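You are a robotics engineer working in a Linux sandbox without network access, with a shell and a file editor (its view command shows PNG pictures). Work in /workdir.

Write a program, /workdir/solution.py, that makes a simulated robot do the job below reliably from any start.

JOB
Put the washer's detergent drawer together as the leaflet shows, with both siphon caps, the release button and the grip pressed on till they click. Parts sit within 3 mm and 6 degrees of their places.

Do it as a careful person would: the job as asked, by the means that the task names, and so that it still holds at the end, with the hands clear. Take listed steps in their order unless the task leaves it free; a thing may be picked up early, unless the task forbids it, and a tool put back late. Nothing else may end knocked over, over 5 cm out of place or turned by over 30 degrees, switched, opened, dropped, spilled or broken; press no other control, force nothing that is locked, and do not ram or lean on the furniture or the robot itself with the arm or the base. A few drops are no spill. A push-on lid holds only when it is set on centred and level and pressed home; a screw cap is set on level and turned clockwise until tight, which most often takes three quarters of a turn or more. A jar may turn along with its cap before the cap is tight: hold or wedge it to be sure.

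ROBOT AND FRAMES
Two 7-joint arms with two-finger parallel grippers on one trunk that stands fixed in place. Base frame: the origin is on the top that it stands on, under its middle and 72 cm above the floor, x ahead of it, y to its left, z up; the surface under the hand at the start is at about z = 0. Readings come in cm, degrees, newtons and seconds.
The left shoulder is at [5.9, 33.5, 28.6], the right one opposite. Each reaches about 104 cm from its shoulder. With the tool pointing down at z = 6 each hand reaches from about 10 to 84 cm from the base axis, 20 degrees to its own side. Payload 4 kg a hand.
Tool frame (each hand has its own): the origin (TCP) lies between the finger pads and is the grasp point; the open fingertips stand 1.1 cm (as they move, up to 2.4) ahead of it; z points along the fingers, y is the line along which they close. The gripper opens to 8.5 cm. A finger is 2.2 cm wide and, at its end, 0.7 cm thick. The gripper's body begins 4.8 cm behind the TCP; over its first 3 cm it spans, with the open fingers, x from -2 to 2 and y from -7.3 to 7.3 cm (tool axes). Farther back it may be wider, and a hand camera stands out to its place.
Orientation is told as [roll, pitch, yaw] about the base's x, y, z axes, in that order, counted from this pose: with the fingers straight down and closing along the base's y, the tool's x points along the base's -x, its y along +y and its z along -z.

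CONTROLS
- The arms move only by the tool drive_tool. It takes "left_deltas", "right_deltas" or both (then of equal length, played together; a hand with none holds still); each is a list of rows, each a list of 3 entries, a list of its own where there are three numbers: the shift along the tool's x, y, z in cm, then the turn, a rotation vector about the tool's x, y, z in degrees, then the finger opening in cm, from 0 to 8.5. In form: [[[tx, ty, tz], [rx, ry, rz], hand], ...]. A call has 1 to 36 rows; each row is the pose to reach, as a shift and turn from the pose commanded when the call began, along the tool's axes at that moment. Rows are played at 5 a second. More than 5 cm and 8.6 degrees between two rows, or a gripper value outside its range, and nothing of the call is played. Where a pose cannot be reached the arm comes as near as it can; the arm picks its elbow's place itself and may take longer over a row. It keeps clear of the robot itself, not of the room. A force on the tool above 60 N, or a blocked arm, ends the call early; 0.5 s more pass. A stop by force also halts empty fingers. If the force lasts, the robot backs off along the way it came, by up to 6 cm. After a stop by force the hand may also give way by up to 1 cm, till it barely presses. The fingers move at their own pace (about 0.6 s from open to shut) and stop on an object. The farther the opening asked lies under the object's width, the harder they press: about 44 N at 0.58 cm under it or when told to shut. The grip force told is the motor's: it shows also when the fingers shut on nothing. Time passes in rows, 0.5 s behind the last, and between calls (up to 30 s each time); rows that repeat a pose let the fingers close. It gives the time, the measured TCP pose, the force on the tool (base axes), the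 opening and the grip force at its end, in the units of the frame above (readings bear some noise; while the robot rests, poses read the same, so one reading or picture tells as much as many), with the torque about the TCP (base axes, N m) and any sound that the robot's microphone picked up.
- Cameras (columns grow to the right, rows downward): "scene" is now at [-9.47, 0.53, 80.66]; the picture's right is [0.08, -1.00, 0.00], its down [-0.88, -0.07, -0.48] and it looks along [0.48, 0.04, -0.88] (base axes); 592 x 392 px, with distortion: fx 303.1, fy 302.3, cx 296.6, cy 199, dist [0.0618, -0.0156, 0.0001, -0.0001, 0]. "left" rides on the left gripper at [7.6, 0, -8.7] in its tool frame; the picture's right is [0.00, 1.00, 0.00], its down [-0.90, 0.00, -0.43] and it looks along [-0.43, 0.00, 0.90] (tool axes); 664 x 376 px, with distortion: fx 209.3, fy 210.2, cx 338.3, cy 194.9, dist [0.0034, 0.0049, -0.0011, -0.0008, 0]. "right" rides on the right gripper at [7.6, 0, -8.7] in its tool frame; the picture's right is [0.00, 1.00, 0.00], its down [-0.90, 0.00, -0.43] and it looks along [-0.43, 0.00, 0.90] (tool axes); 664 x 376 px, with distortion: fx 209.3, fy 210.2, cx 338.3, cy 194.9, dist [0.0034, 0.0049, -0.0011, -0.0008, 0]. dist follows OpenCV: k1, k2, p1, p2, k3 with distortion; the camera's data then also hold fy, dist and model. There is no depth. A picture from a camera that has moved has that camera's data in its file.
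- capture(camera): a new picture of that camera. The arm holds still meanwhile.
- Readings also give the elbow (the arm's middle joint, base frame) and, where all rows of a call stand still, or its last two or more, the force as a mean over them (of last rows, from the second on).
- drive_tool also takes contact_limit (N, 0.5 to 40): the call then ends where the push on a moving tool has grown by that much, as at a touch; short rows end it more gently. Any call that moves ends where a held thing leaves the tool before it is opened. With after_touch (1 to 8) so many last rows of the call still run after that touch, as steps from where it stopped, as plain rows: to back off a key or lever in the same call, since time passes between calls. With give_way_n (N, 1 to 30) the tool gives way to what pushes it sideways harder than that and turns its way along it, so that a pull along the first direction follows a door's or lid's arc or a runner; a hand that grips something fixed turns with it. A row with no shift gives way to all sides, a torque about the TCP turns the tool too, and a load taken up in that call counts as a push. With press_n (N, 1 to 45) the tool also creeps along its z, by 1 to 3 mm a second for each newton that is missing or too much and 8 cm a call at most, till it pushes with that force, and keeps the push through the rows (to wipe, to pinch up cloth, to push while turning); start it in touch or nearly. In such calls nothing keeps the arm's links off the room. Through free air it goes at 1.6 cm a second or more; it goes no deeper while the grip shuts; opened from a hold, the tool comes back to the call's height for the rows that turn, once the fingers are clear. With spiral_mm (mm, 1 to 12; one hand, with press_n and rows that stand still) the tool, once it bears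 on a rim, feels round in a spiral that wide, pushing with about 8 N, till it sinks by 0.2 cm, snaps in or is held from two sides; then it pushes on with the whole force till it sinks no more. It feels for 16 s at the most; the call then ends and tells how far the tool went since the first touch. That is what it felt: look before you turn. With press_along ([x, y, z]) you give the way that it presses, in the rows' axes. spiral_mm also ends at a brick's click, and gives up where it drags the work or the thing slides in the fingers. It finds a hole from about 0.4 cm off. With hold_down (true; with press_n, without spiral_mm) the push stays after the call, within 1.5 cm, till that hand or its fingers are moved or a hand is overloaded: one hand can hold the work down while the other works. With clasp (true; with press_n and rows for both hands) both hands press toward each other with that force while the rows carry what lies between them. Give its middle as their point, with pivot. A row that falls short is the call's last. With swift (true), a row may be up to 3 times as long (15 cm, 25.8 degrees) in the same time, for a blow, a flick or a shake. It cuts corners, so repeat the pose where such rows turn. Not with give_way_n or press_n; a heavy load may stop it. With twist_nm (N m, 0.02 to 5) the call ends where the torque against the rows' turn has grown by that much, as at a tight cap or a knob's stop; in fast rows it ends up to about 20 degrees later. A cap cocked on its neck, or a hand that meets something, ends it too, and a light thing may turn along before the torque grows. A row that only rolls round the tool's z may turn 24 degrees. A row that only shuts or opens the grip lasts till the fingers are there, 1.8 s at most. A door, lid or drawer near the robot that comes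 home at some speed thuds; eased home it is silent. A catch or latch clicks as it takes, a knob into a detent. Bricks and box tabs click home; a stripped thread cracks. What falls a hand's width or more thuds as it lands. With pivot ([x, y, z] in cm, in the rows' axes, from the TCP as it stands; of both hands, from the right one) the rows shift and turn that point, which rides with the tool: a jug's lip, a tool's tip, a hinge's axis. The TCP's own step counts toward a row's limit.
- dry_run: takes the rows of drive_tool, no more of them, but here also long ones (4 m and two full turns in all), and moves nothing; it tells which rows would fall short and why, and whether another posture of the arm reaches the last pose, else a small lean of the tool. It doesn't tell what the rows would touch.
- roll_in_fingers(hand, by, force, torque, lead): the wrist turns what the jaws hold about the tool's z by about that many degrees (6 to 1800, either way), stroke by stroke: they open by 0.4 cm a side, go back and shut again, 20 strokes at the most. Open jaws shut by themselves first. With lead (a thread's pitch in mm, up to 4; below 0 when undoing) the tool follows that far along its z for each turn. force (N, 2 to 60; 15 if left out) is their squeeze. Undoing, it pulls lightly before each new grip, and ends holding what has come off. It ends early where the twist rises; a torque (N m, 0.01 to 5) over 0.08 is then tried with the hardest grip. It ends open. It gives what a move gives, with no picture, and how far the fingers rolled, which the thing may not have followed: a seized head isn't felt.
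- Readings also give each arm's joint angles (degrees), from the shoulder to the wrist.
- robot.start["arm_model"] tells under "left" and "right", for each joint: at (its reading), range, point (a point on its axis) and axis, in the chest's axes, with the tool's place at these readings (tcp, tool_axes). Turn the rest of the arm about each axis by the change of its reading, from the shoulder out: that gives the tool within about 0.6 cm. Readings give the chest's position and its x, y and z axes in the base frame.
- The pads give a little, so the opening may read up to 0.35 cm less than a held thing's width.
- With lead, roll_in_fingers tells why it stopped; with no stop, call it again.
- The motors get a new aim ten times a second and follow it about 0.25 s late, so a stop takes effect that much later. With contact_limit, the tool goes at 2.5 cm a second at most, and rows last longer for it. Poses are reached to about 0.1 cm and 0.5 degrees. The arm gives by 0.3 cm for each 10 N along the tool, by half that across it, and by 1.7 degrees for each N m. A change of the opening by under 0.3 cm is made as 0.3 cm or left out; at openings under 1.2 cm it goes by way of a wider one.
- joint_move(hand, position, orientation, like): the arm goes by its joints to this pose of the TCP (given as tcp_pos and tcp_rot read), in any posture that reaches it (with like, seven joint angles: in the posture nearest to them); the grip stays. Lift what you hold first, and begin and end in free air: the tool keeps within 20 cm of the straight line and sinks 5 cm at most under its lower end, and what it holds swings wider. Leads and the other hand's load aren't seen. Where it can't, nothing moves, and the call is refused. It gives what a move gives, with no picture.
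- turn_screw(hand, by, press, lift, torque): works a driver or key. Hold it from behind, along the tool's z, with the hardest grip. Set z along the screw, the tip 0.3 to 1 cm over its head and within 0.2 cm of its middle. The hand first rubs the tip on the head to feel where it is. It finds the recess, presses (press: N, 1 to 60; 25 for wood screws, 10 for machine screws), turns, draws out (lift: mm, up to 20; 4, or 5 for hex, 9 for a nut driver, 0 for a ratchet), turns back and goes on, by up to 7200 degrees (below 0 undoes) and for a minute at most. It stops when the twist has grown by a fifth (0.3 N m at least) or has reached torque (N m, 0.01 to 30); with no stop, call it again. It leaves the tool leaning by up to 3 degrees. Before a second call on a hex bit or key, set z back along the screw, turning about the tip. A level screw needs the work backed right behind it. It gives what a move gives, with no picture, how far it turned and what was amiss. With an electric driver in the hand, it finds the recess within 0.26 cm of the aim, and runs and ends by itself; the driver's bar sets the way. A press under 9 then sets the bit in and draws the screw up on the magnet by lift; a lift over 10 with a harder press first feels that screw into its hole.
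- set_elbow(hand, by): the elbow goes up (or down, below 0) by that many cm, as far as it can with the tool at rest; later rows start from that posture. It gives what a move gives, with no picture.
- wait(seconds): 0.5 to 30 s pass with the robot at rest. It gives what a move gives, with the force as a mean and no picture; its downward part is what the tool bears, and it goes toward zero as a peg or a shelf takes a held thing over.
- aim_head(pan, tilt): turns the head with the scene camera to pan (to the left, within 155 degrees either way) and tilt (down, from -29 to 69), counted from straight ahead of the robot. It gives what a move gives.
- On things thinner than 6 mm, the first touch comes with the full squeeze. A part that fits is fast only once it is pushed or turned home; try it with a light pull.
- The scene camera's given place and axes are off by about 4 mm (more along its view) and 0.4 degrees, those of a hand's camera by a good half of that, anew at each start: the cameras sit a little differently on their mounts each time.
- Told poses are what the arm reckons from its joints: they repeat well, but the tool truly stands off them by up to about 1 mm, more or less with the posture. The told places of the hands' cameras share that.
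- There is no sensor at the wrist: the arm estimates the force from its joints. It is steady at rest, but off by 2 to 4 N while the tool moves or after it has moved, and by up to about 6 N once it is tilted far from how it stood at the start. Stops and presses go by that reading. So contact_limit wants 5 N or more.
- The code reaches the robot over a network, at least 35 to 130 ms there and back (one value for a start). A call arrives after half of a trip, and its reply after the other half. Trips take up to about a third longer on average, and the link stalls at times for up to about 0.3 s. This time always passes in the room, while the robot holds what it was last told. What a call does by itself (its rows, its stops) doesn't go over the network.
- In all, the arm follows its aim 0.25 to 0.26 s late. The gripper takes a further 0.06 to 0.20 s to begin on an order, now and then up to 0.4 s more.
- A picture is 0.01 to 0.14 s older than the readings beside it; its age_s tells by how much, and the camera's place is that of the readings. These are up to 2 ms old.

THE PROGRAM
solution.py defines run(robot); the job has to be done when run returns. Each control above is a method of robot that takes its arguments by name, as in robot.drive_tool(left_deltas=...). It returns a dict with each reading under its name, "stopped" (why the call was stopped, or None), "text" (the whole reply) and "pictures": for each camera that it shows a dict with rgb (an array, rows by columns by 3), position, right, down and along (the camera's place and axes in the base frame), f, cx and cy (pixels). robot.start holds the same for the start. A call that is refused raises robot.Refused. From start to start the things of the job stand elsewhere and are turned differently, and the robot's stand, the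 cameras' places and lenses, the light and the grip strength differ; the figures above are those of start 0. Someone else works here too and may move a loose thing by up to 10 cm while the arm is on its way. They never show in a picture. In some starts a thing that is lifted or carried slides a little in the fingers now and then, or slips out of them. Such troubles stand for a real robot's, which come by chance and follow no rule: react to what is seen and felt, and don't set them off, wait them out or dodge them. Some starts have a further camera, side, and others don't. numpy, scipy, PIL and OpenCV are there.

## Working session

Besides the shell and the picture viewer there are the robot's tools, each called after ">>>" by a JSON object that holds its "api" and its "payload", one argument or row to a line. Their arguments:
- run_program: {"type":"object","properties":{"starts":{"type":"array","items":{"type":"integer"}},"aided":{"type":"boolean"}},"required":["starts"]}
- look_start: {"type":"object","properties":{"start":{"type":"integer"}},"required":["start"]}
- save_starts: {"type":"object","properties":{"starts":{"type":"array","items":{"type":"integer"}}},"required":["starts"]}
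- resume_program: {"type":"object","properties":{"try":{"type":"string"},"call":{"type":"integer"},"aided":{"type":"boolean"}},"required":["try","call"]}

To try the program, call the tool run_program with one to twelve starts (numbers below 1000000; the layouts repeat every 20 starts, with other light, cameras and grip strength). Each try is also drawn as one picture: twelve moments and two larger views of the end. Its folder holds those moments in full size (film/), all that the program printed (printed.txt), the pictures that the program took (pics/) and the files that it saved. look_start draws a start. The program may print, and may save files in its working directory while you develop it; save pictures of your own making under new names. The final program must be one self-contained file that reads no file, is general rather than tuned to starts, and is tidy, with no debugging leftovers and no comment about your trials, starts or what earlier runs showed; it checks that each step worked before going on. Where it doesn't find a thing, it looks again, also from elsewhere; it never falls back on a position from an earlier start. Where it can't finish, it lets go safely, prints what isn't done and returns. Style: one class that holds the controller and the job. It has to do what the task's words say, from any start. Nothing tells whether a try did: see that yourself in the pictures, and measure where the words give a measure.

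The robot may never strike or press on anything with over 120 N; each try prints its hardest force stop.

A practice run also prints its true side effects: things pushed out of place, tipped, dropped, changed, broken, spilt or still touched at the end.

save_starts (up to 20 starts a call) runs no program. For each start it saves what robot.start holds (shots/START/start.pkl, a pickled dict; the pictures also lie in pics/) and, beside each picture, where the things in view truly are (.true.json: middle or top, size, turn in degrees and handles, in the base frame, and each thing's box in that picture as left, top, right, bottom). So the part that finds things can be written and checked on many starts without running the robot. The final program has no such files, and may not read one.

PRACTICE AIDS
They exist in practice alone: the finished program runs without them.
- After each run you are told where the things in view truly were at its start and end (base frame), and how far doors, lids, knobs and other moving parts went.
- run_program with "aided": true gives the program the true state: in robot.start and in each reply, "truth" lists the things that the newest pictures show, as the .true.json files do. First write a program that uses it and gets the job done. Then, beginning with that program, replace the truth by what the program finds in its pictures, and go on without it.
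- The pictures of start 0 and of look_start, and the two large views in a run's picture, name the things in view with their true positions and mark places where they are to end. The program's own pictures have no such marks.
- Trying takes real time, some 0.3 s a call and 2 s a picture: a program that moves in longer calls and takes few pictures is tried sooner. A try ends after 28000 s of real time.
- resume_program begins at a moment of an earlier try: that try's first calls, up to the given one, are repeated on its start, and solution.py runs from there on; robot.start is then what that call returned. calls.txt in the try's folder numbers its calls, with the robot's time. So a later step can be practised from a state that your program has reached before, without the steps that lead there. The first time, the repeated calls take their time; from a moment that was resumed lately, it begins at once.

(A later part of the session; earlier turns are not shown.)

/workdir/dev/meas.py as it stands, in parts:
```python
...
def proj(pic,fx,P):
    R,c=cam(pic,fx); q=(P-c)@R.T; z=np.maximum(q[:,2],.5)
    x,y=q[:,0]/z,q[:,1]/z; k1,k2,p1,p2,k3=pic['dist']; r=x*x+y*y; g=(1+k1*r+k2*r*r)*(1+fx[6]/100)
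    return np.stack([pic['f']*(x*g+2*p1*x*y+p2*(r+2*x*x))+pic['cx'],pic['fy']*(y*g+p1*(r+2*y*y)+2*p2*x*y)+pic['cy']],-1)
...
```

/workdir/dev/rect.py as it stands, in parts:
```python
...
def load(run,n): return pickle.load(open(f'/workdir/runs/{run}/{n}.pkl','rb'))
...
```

View /workdir/tmp/a.png

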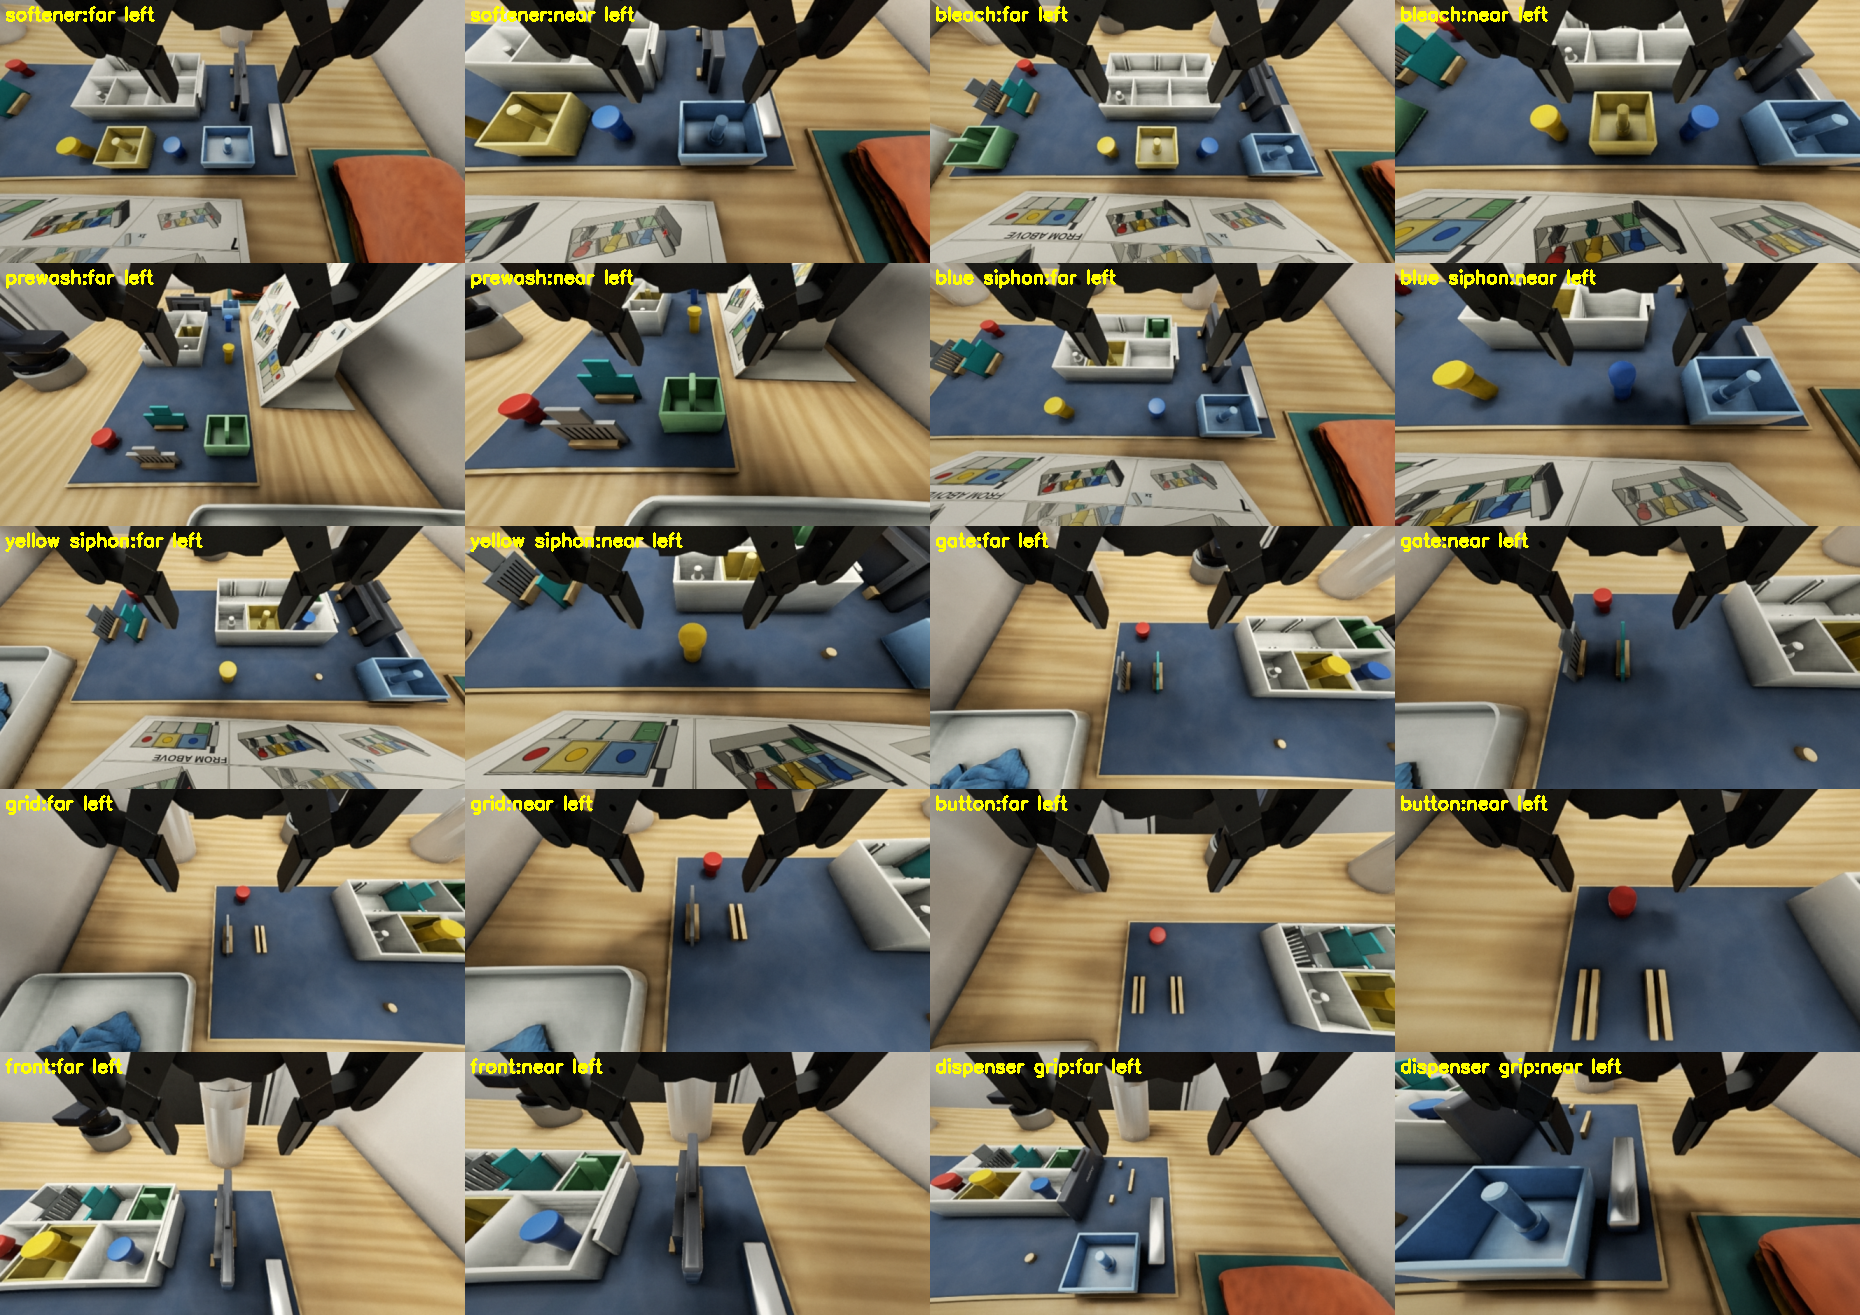

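```bash
cd /workdir && cat > dev/col.py <<'E'
import pickle,cv2,numpy as np
np.set_printoptions(precision=2,suppress=True,linewidth=200)
from meas import proj
Z=np.zeros(7)
BOX=dict(body=(27,13.5,6.5,10.5,5),softener=(40.7,30.5,2.8,3.8,4),bleach=(40.7,13,2.8,2.9,4),prewash=(40.7,-16.5,2.8,2.1,4),bcap=(41,21.5,.5,.5,4.5),ycap=(41,4.8,.5,.5,4.5),button=(21.5,-17,.5,.5,3),gate=(30.5,-14,1,.05,6),grid=(30.5,-20,1,.05,6),front=(26.3,33.4,7.5,.2,6),grip=(36.5,40,5,.7,1.5),board=(30,-3,8,3,0),wood=(13.5,12,1.5,10,0))
D={k:[] for k in BOX}; W=[]
rng=np.random.default_rng(0)
for s in range(27,39):
    for e in pickle.load(open(f'/workdir/runs/010_start{s}/log.pkl','rb')):
        if not(e['tag'] in('survey','calib','softener:far') and e['cam']!='scene'): continue
        a=cv2.GaussianBlur(cv2.imdecode(e['pic']['png'],1).astype('f4'),(0,0),.8)
        for k,(x,y,hx,hy,h) in BOX.items():
            P=np.c_[x+rng.uniform(-hx,hx,200),y+rng.uniform(-hy,hy,200),.9+rng.uniform(.5*h,h,200)]
            uv=proj(e['pic'],Z,P); ok=(uv[:,0]>2)&(uv[:,0]<660)&(uv[:,1]>2)&(uv[:,1]<225)
            if ok.sum()<100: continue
            c=a[uv[ok,1].astype(int),uv[ok,0].astype(int)]; D[k].append(c)
            if k=='board': W.append((s,e['cam'],np.median(c,0)))
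print([(s,c[0],m.round().astype(int).tolist()) for s,c,m in W[::3]])
import matplotlib; matplotlib.use('Agg'); import matplotlib.pyplot as plt
fig,ax=plt.subplots(1,2,figsize=(18,9))
for k,v in D.items():
    c=np.vstack(v); l=np.log(c+8); f=np.c_[l[:,0]-l[:,1],l[:,2]-l[:,1],l.mean(1)]
    print(k,len(v),'med',np.median(f,0),'p10',np.percentile(f,10,0),'p90',np.percentile(f,90,0),np.median(c,0).round())
    i=rng.choice(len(c),1200); ax[0].scatter(f[i,0],f[i,1],c=c[i]/255,s=5); ax[0].annotate(k,np.median(f,0)[:2])
    ax[1].scatter(f[i,1]-f[i,0],f[i,2],c=c[i]/255,s=5); ax[1].annotate(k,(np.median(f[:,1]-f[:,0]),np.median(f[:,2])))
plt.tight_layout(); plt.savefig('/workdir/tmp/a.png',dpi=80)
E
cd dev && python3 col.py 2>&1 | tail -20
```

```text
[(27, 'r', [90, 105, 139]), (27, 'l', [60, 79, 112]), (28, 'r', [76, 93, 117]), (28, 'l', [70, 85, 105]), (29, 'r', [67, 85, 116]), (29, 'l', [61, 77, 107]), (30, 'r', [98, 113, 140]), (30, 'l', [78, 95, 121]), (31, 'r', [87, 106, 142]), (31, 'l', [143, 169, 219]), (31, 'l', [168, 197, 254]), (32, 'l', [78, 95, 126]), (32, 'l', [82, 99, 131]), (33, 'l', [77, 90, 110]), (33, 'l', [86, 99, 122]), (34, 'l', [84, 104, 133]), (34, 'l', [76, 94, 121]), (35, 'l', [74, 91, 115]), (35, 'l', [78, 96, 123]), (36, 'l', [74, 87, 110]), (36, 'l', [74, 89, 113]), (37, 'r', [89, 103, 128]), (37, 'l', [63, 80, 104]), (37, 'l', [76, 97, 125]), (38, 'l', [71, 83, 98]), (38, 'l', [79, 92, 109])]
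Traceback (most recent call last):
  File "/workdir/dev/col.py", line 19, in <module>
    import matplotlib; matplotlib.use('Agg'); import matplotlib.pyplot as plt
    ^^^^^^^^^^^^^^^^^
ModuleNotFoundError: No module named 'matplotlib'
```

```bash
cd /workdir && python3 - <<'E'
import cv2,pickle,numpy as np
ims=[]
for s in range(27,39):
    L=[e for e in pickle.load(open(f'runs/010_start{s}/log.pkl','rb')) if e['tag']!='stat']
    for e in ([e for e in L if e['tag']=='survey' and e['cam']=='left'][1],[e for e in L if e['tag']=='gate:aim' and e['cam']=='right'][0]):
        a=cv2.resize(cv2.imdecode(e['pic']['png'],1)[::-1,::-1,::-1].copy(),None,fx=.7,fy=.7,interpolation=cv2.INTER_AREA); cv2.putText(a,f"{s} {e['cam']}",(5,20),0,.6,(0,255,255),2); ims.append(a)
cv2.imwrite('tmp/a.png',np.vstack([np.hstack(ims[r:r+4]) for r in range(0,24,4)]))
E
```

```text
(no output)
```

View /workdir/tmp/a.png

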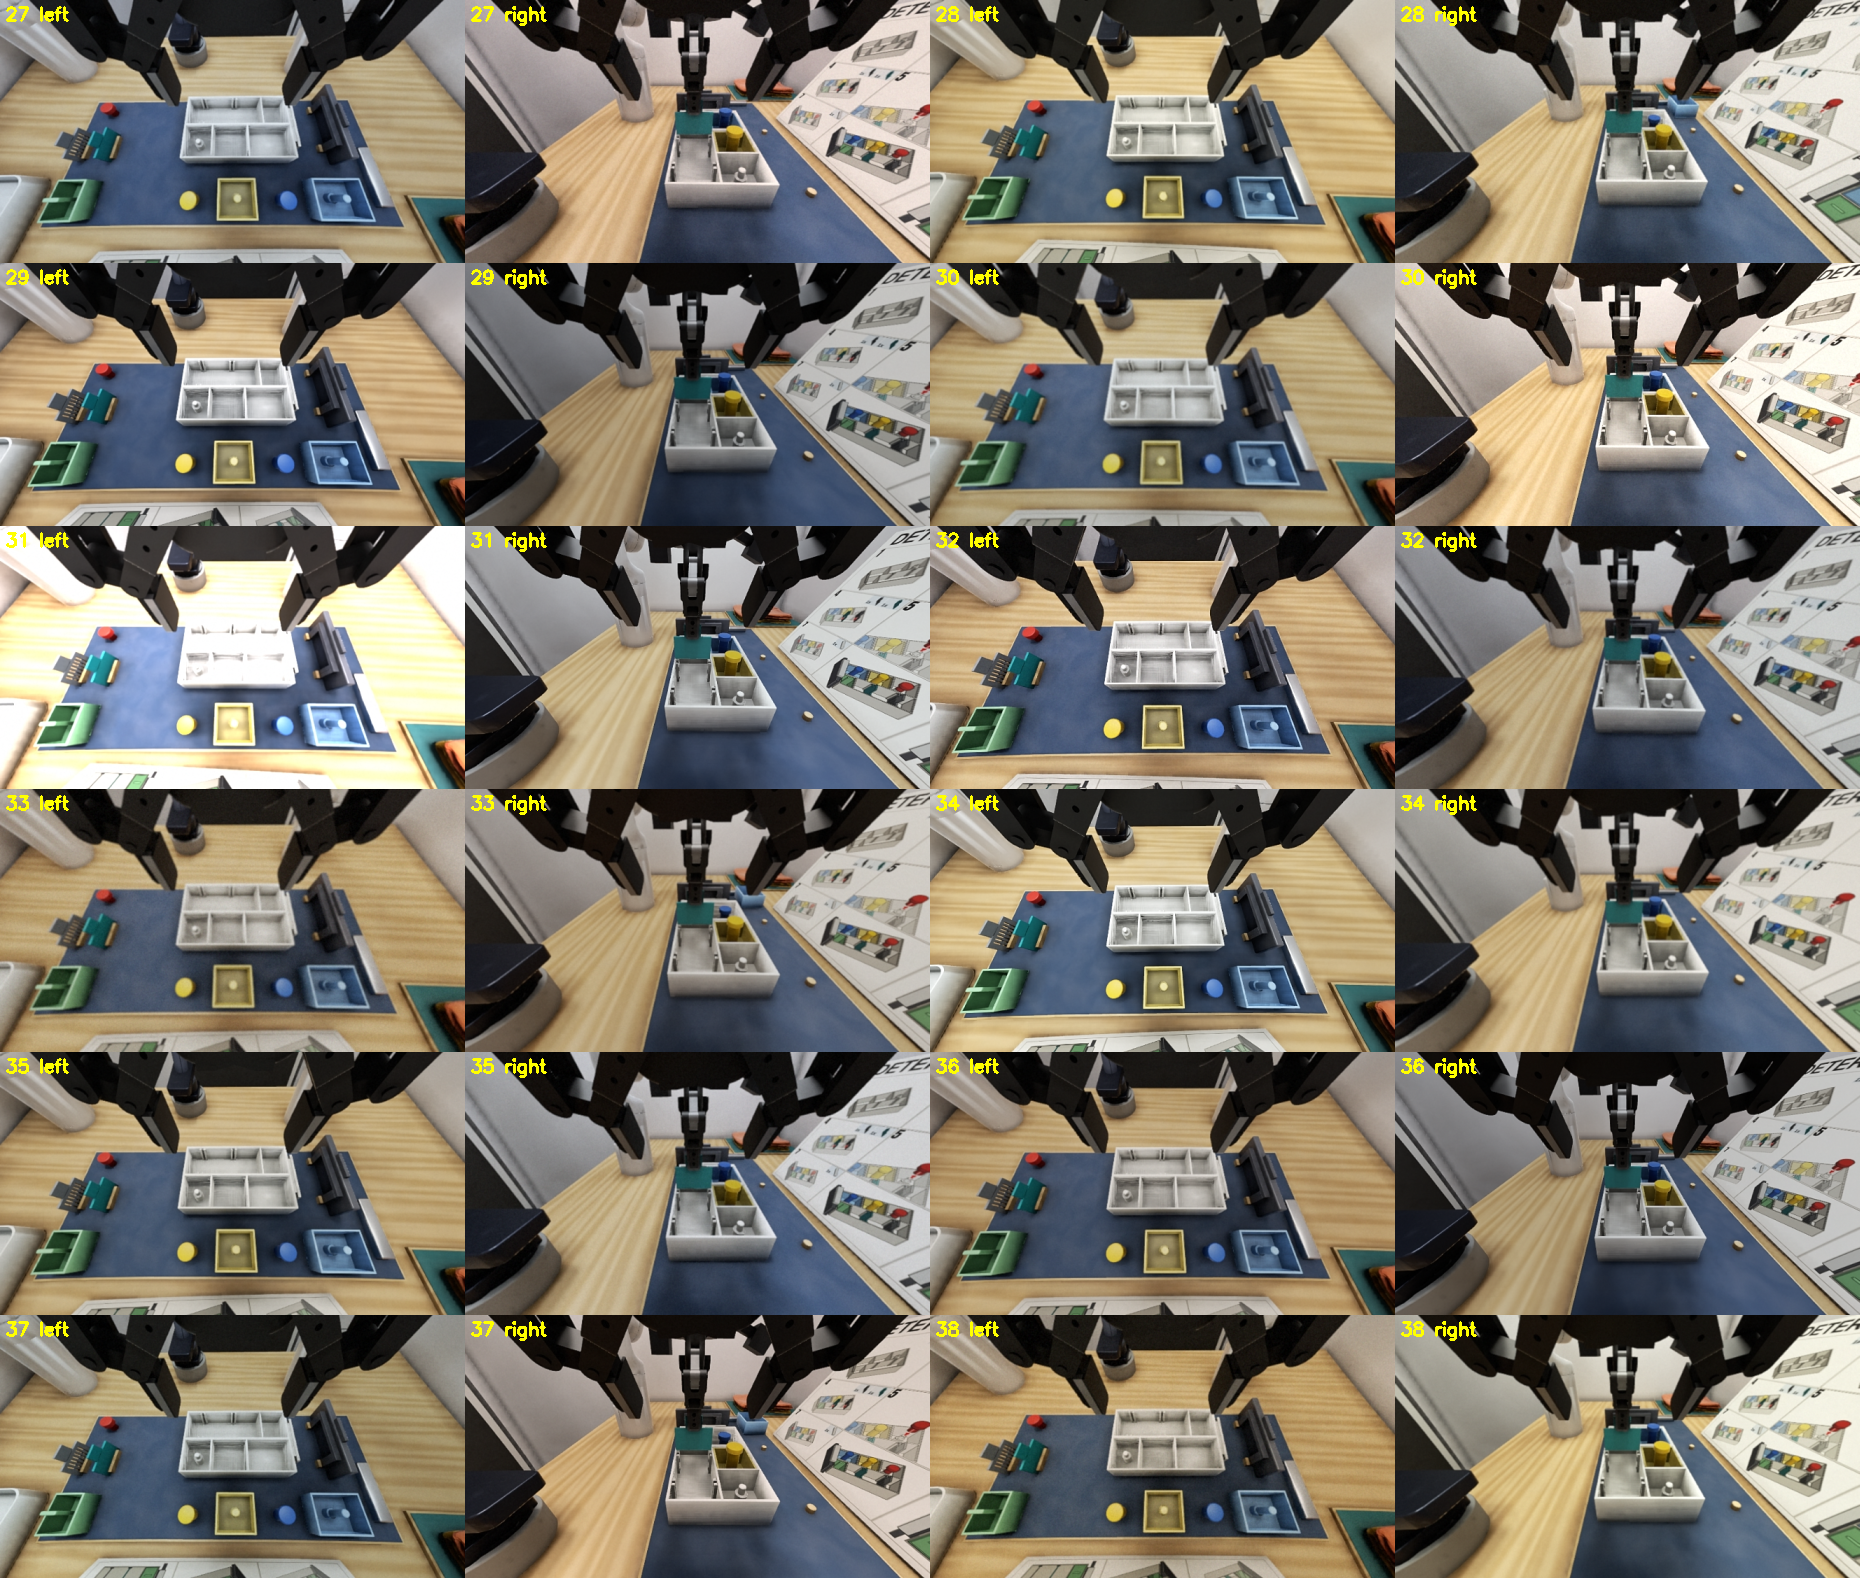

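```bash
cd /workdir/dev && python3 - <<'E'
s=open('col.py').read()
s=s[:s.index('print([(s,c[0]')]+'''
im=np.full((900,1800,3),255,'u1')
for k,v in D.items():
    c=np.vstack(v); l=np.log(c+8); f=np.c_[l[:,0]-l[:,1],l[:,2]-l[:,1],l.mean(1)]
    print(k,len(v),'med',np.median(f,0),'p10',np.percentile(f,10,0),'p90',np.percentile(f,90,0),np.median(c,0).round())
    for i in rng.choice(len(c),1200):
        col=tuple(int(x*.9) for x in c[i][::-1])
        cv2.circle(im,(int(400+f[i,0]*300),int(350-f[i,1]*300)),2,col,-1); cv2.circle(im,(int(1350+(f[i,1]-f[i,0])*250),int(450-(f[i,2]-4.5)*300)),2,col,-1)
cv2.imwrite('/workdir/tmp/a.png',im)
'''
open('col.py','w').write(s)
E
python3 col.py; python3 - <<'E'
import cv2,pickle,numpy as np
for s in (31,30,27):
  for cam in('left','right'):
    L=[e for e in pickle.load(open(f'/workdir/runs/010_start{s}/log.pkl','rb')) if e['cam']==cam]
    print(s,cam,int(cv2.imread(f'/workdir/runs/010_start{s}/pics/000_{cam}.png').mean()),[int(cv2.imdecode(e['pic']['png'],1).mean()) for e in L][::2])
print([(int(cv2.imread(f'/workdir/shots/{i}/pics/000_left.png').mean()),int(cv2.imread(f'/workdir/shots/{i}/pics/000_right.png').mean())) for i in range(20)])
E
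```

```text
body 84 med [ 0.   -0.03  5.17] p10 [-0.03 -0.08  4.73] p90 [0.04 0.01 5.46] [170. 169. 164.]
softener 48 med [-0.24  0.2   4.85] p10 [-0.42  0.08  4.24] p90 [-0.11  0.37  5.27] [ 93. 121. 150.]
bleach 96 med [ 0.1  -0.56  4.76] p10 [ 0.04 -0.92  4.27] p90 [ 0.17 -0.33  5.25] [142. 127.  70.]
prewash 36 med [-0.3  -0.27  4.41] p10 [-0.58 -0.49  3.78] p90 [-0.15 -0.13  5.12] [66. 91. 68.]
bcap 72 med [-0.39  0.38  4.95] p10 [-0.61  0.17  4.35] p90 [-0.18  0.56  5.31] [ 86. 134. 201.]
ycap 84 med [ 0.08 -1.06  5.07] p10 [ 0.04 -1.78  4.22] p90 [ 0.24 -0.63  5.24] [224. 205.  69.]
button 48 med [ 0.9  -0.12  4.7 ] p10 [ 0.71 -0.19  3.88] p90 [ 1.37 -0.06  4.93] [198.  77.  67.]
gate 48 med [-1.26  0.03  4.08] p10 [-1.51 -0.04  3.83] p90 [-0.48  0.1   4.77] [16. 84. 87.]
grid 36 med [ 0.01 -0.02  4.47] p10 [-0.06 -0.12  4.3 ] p90 [0.11 0.05 4.99] [82. 80. 80.]
front 48 med [-0.02  0.06  4.21] p10 [-0.07 -0.    3.49] p90 [0.03 0.14 5.04] [58. 58. 62.]
grip 48 med [-0.    0.    5.28] p10 [-0.04 -0.04  5.03] p90 [0.03 0.05 5.57] [189. 189. 188.]
board 76 med [-0.18  0.23  4.65] p10 [-0.23  0.15  4.47] p90 [-0.11  0.29  5.24] [ 78.  95. 121.]
wood 24 med [ 0.11 -0.27  5.22] p10 [ 0.06 -0.33  5.1 ] p90 [ 0.15 -0.18  5.35] [211. 187. 140.]
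31 left 189 [193, 183, 180, 186, 160, 154, 167, 142, 162, 186, 191, 173, 154, 188, 146, 146, 166, 165, 177, 165, 158, 168, 138, 184, 166, 164, 150, 164]
31 right 136 [134, 132, 139, 128, 126, 136, 126, 133, 119, 123, 122, 130, 112, 134, 135, 134]
30 left 132 [132, 120, 110, 125, 108, 104, 117, 90, 121, 130, 125, 106, 101, 127, 99, 90, 105, 111, 126, 110, 107, 106, 95, 115, 122, 103, 110, 122]
30 right 144 [138, 148, 140, 137, 137, 143, 150, 152, 144, 129, 129, 127, 133, 139, 138, 153]
27 left 102 [112, 99, 85, 104, 84, 83, 96, 74, 98, 114, 105, 89, 77, 106, 81, 73, 95, 90, 89, 90, 90, 95, 71, 110, 94, 91, 79, 85]
27 right 138 [134, 150, 133, 131, 137, 126, 143, 119, 133, 132, 136, 133, 130, 134, 137, 135]
[(133, 123), (106, 108), (157, 128), (127, 132), (131, 140), (131, 132), (134, 122), (109, 143), (131, 135), (98, 127), (117, 135), (95, 143), (117, 112), (113, 111), (130, 118), (119, 132), (110, 114), (118, 134), (99, 130), (122, 135)]
```

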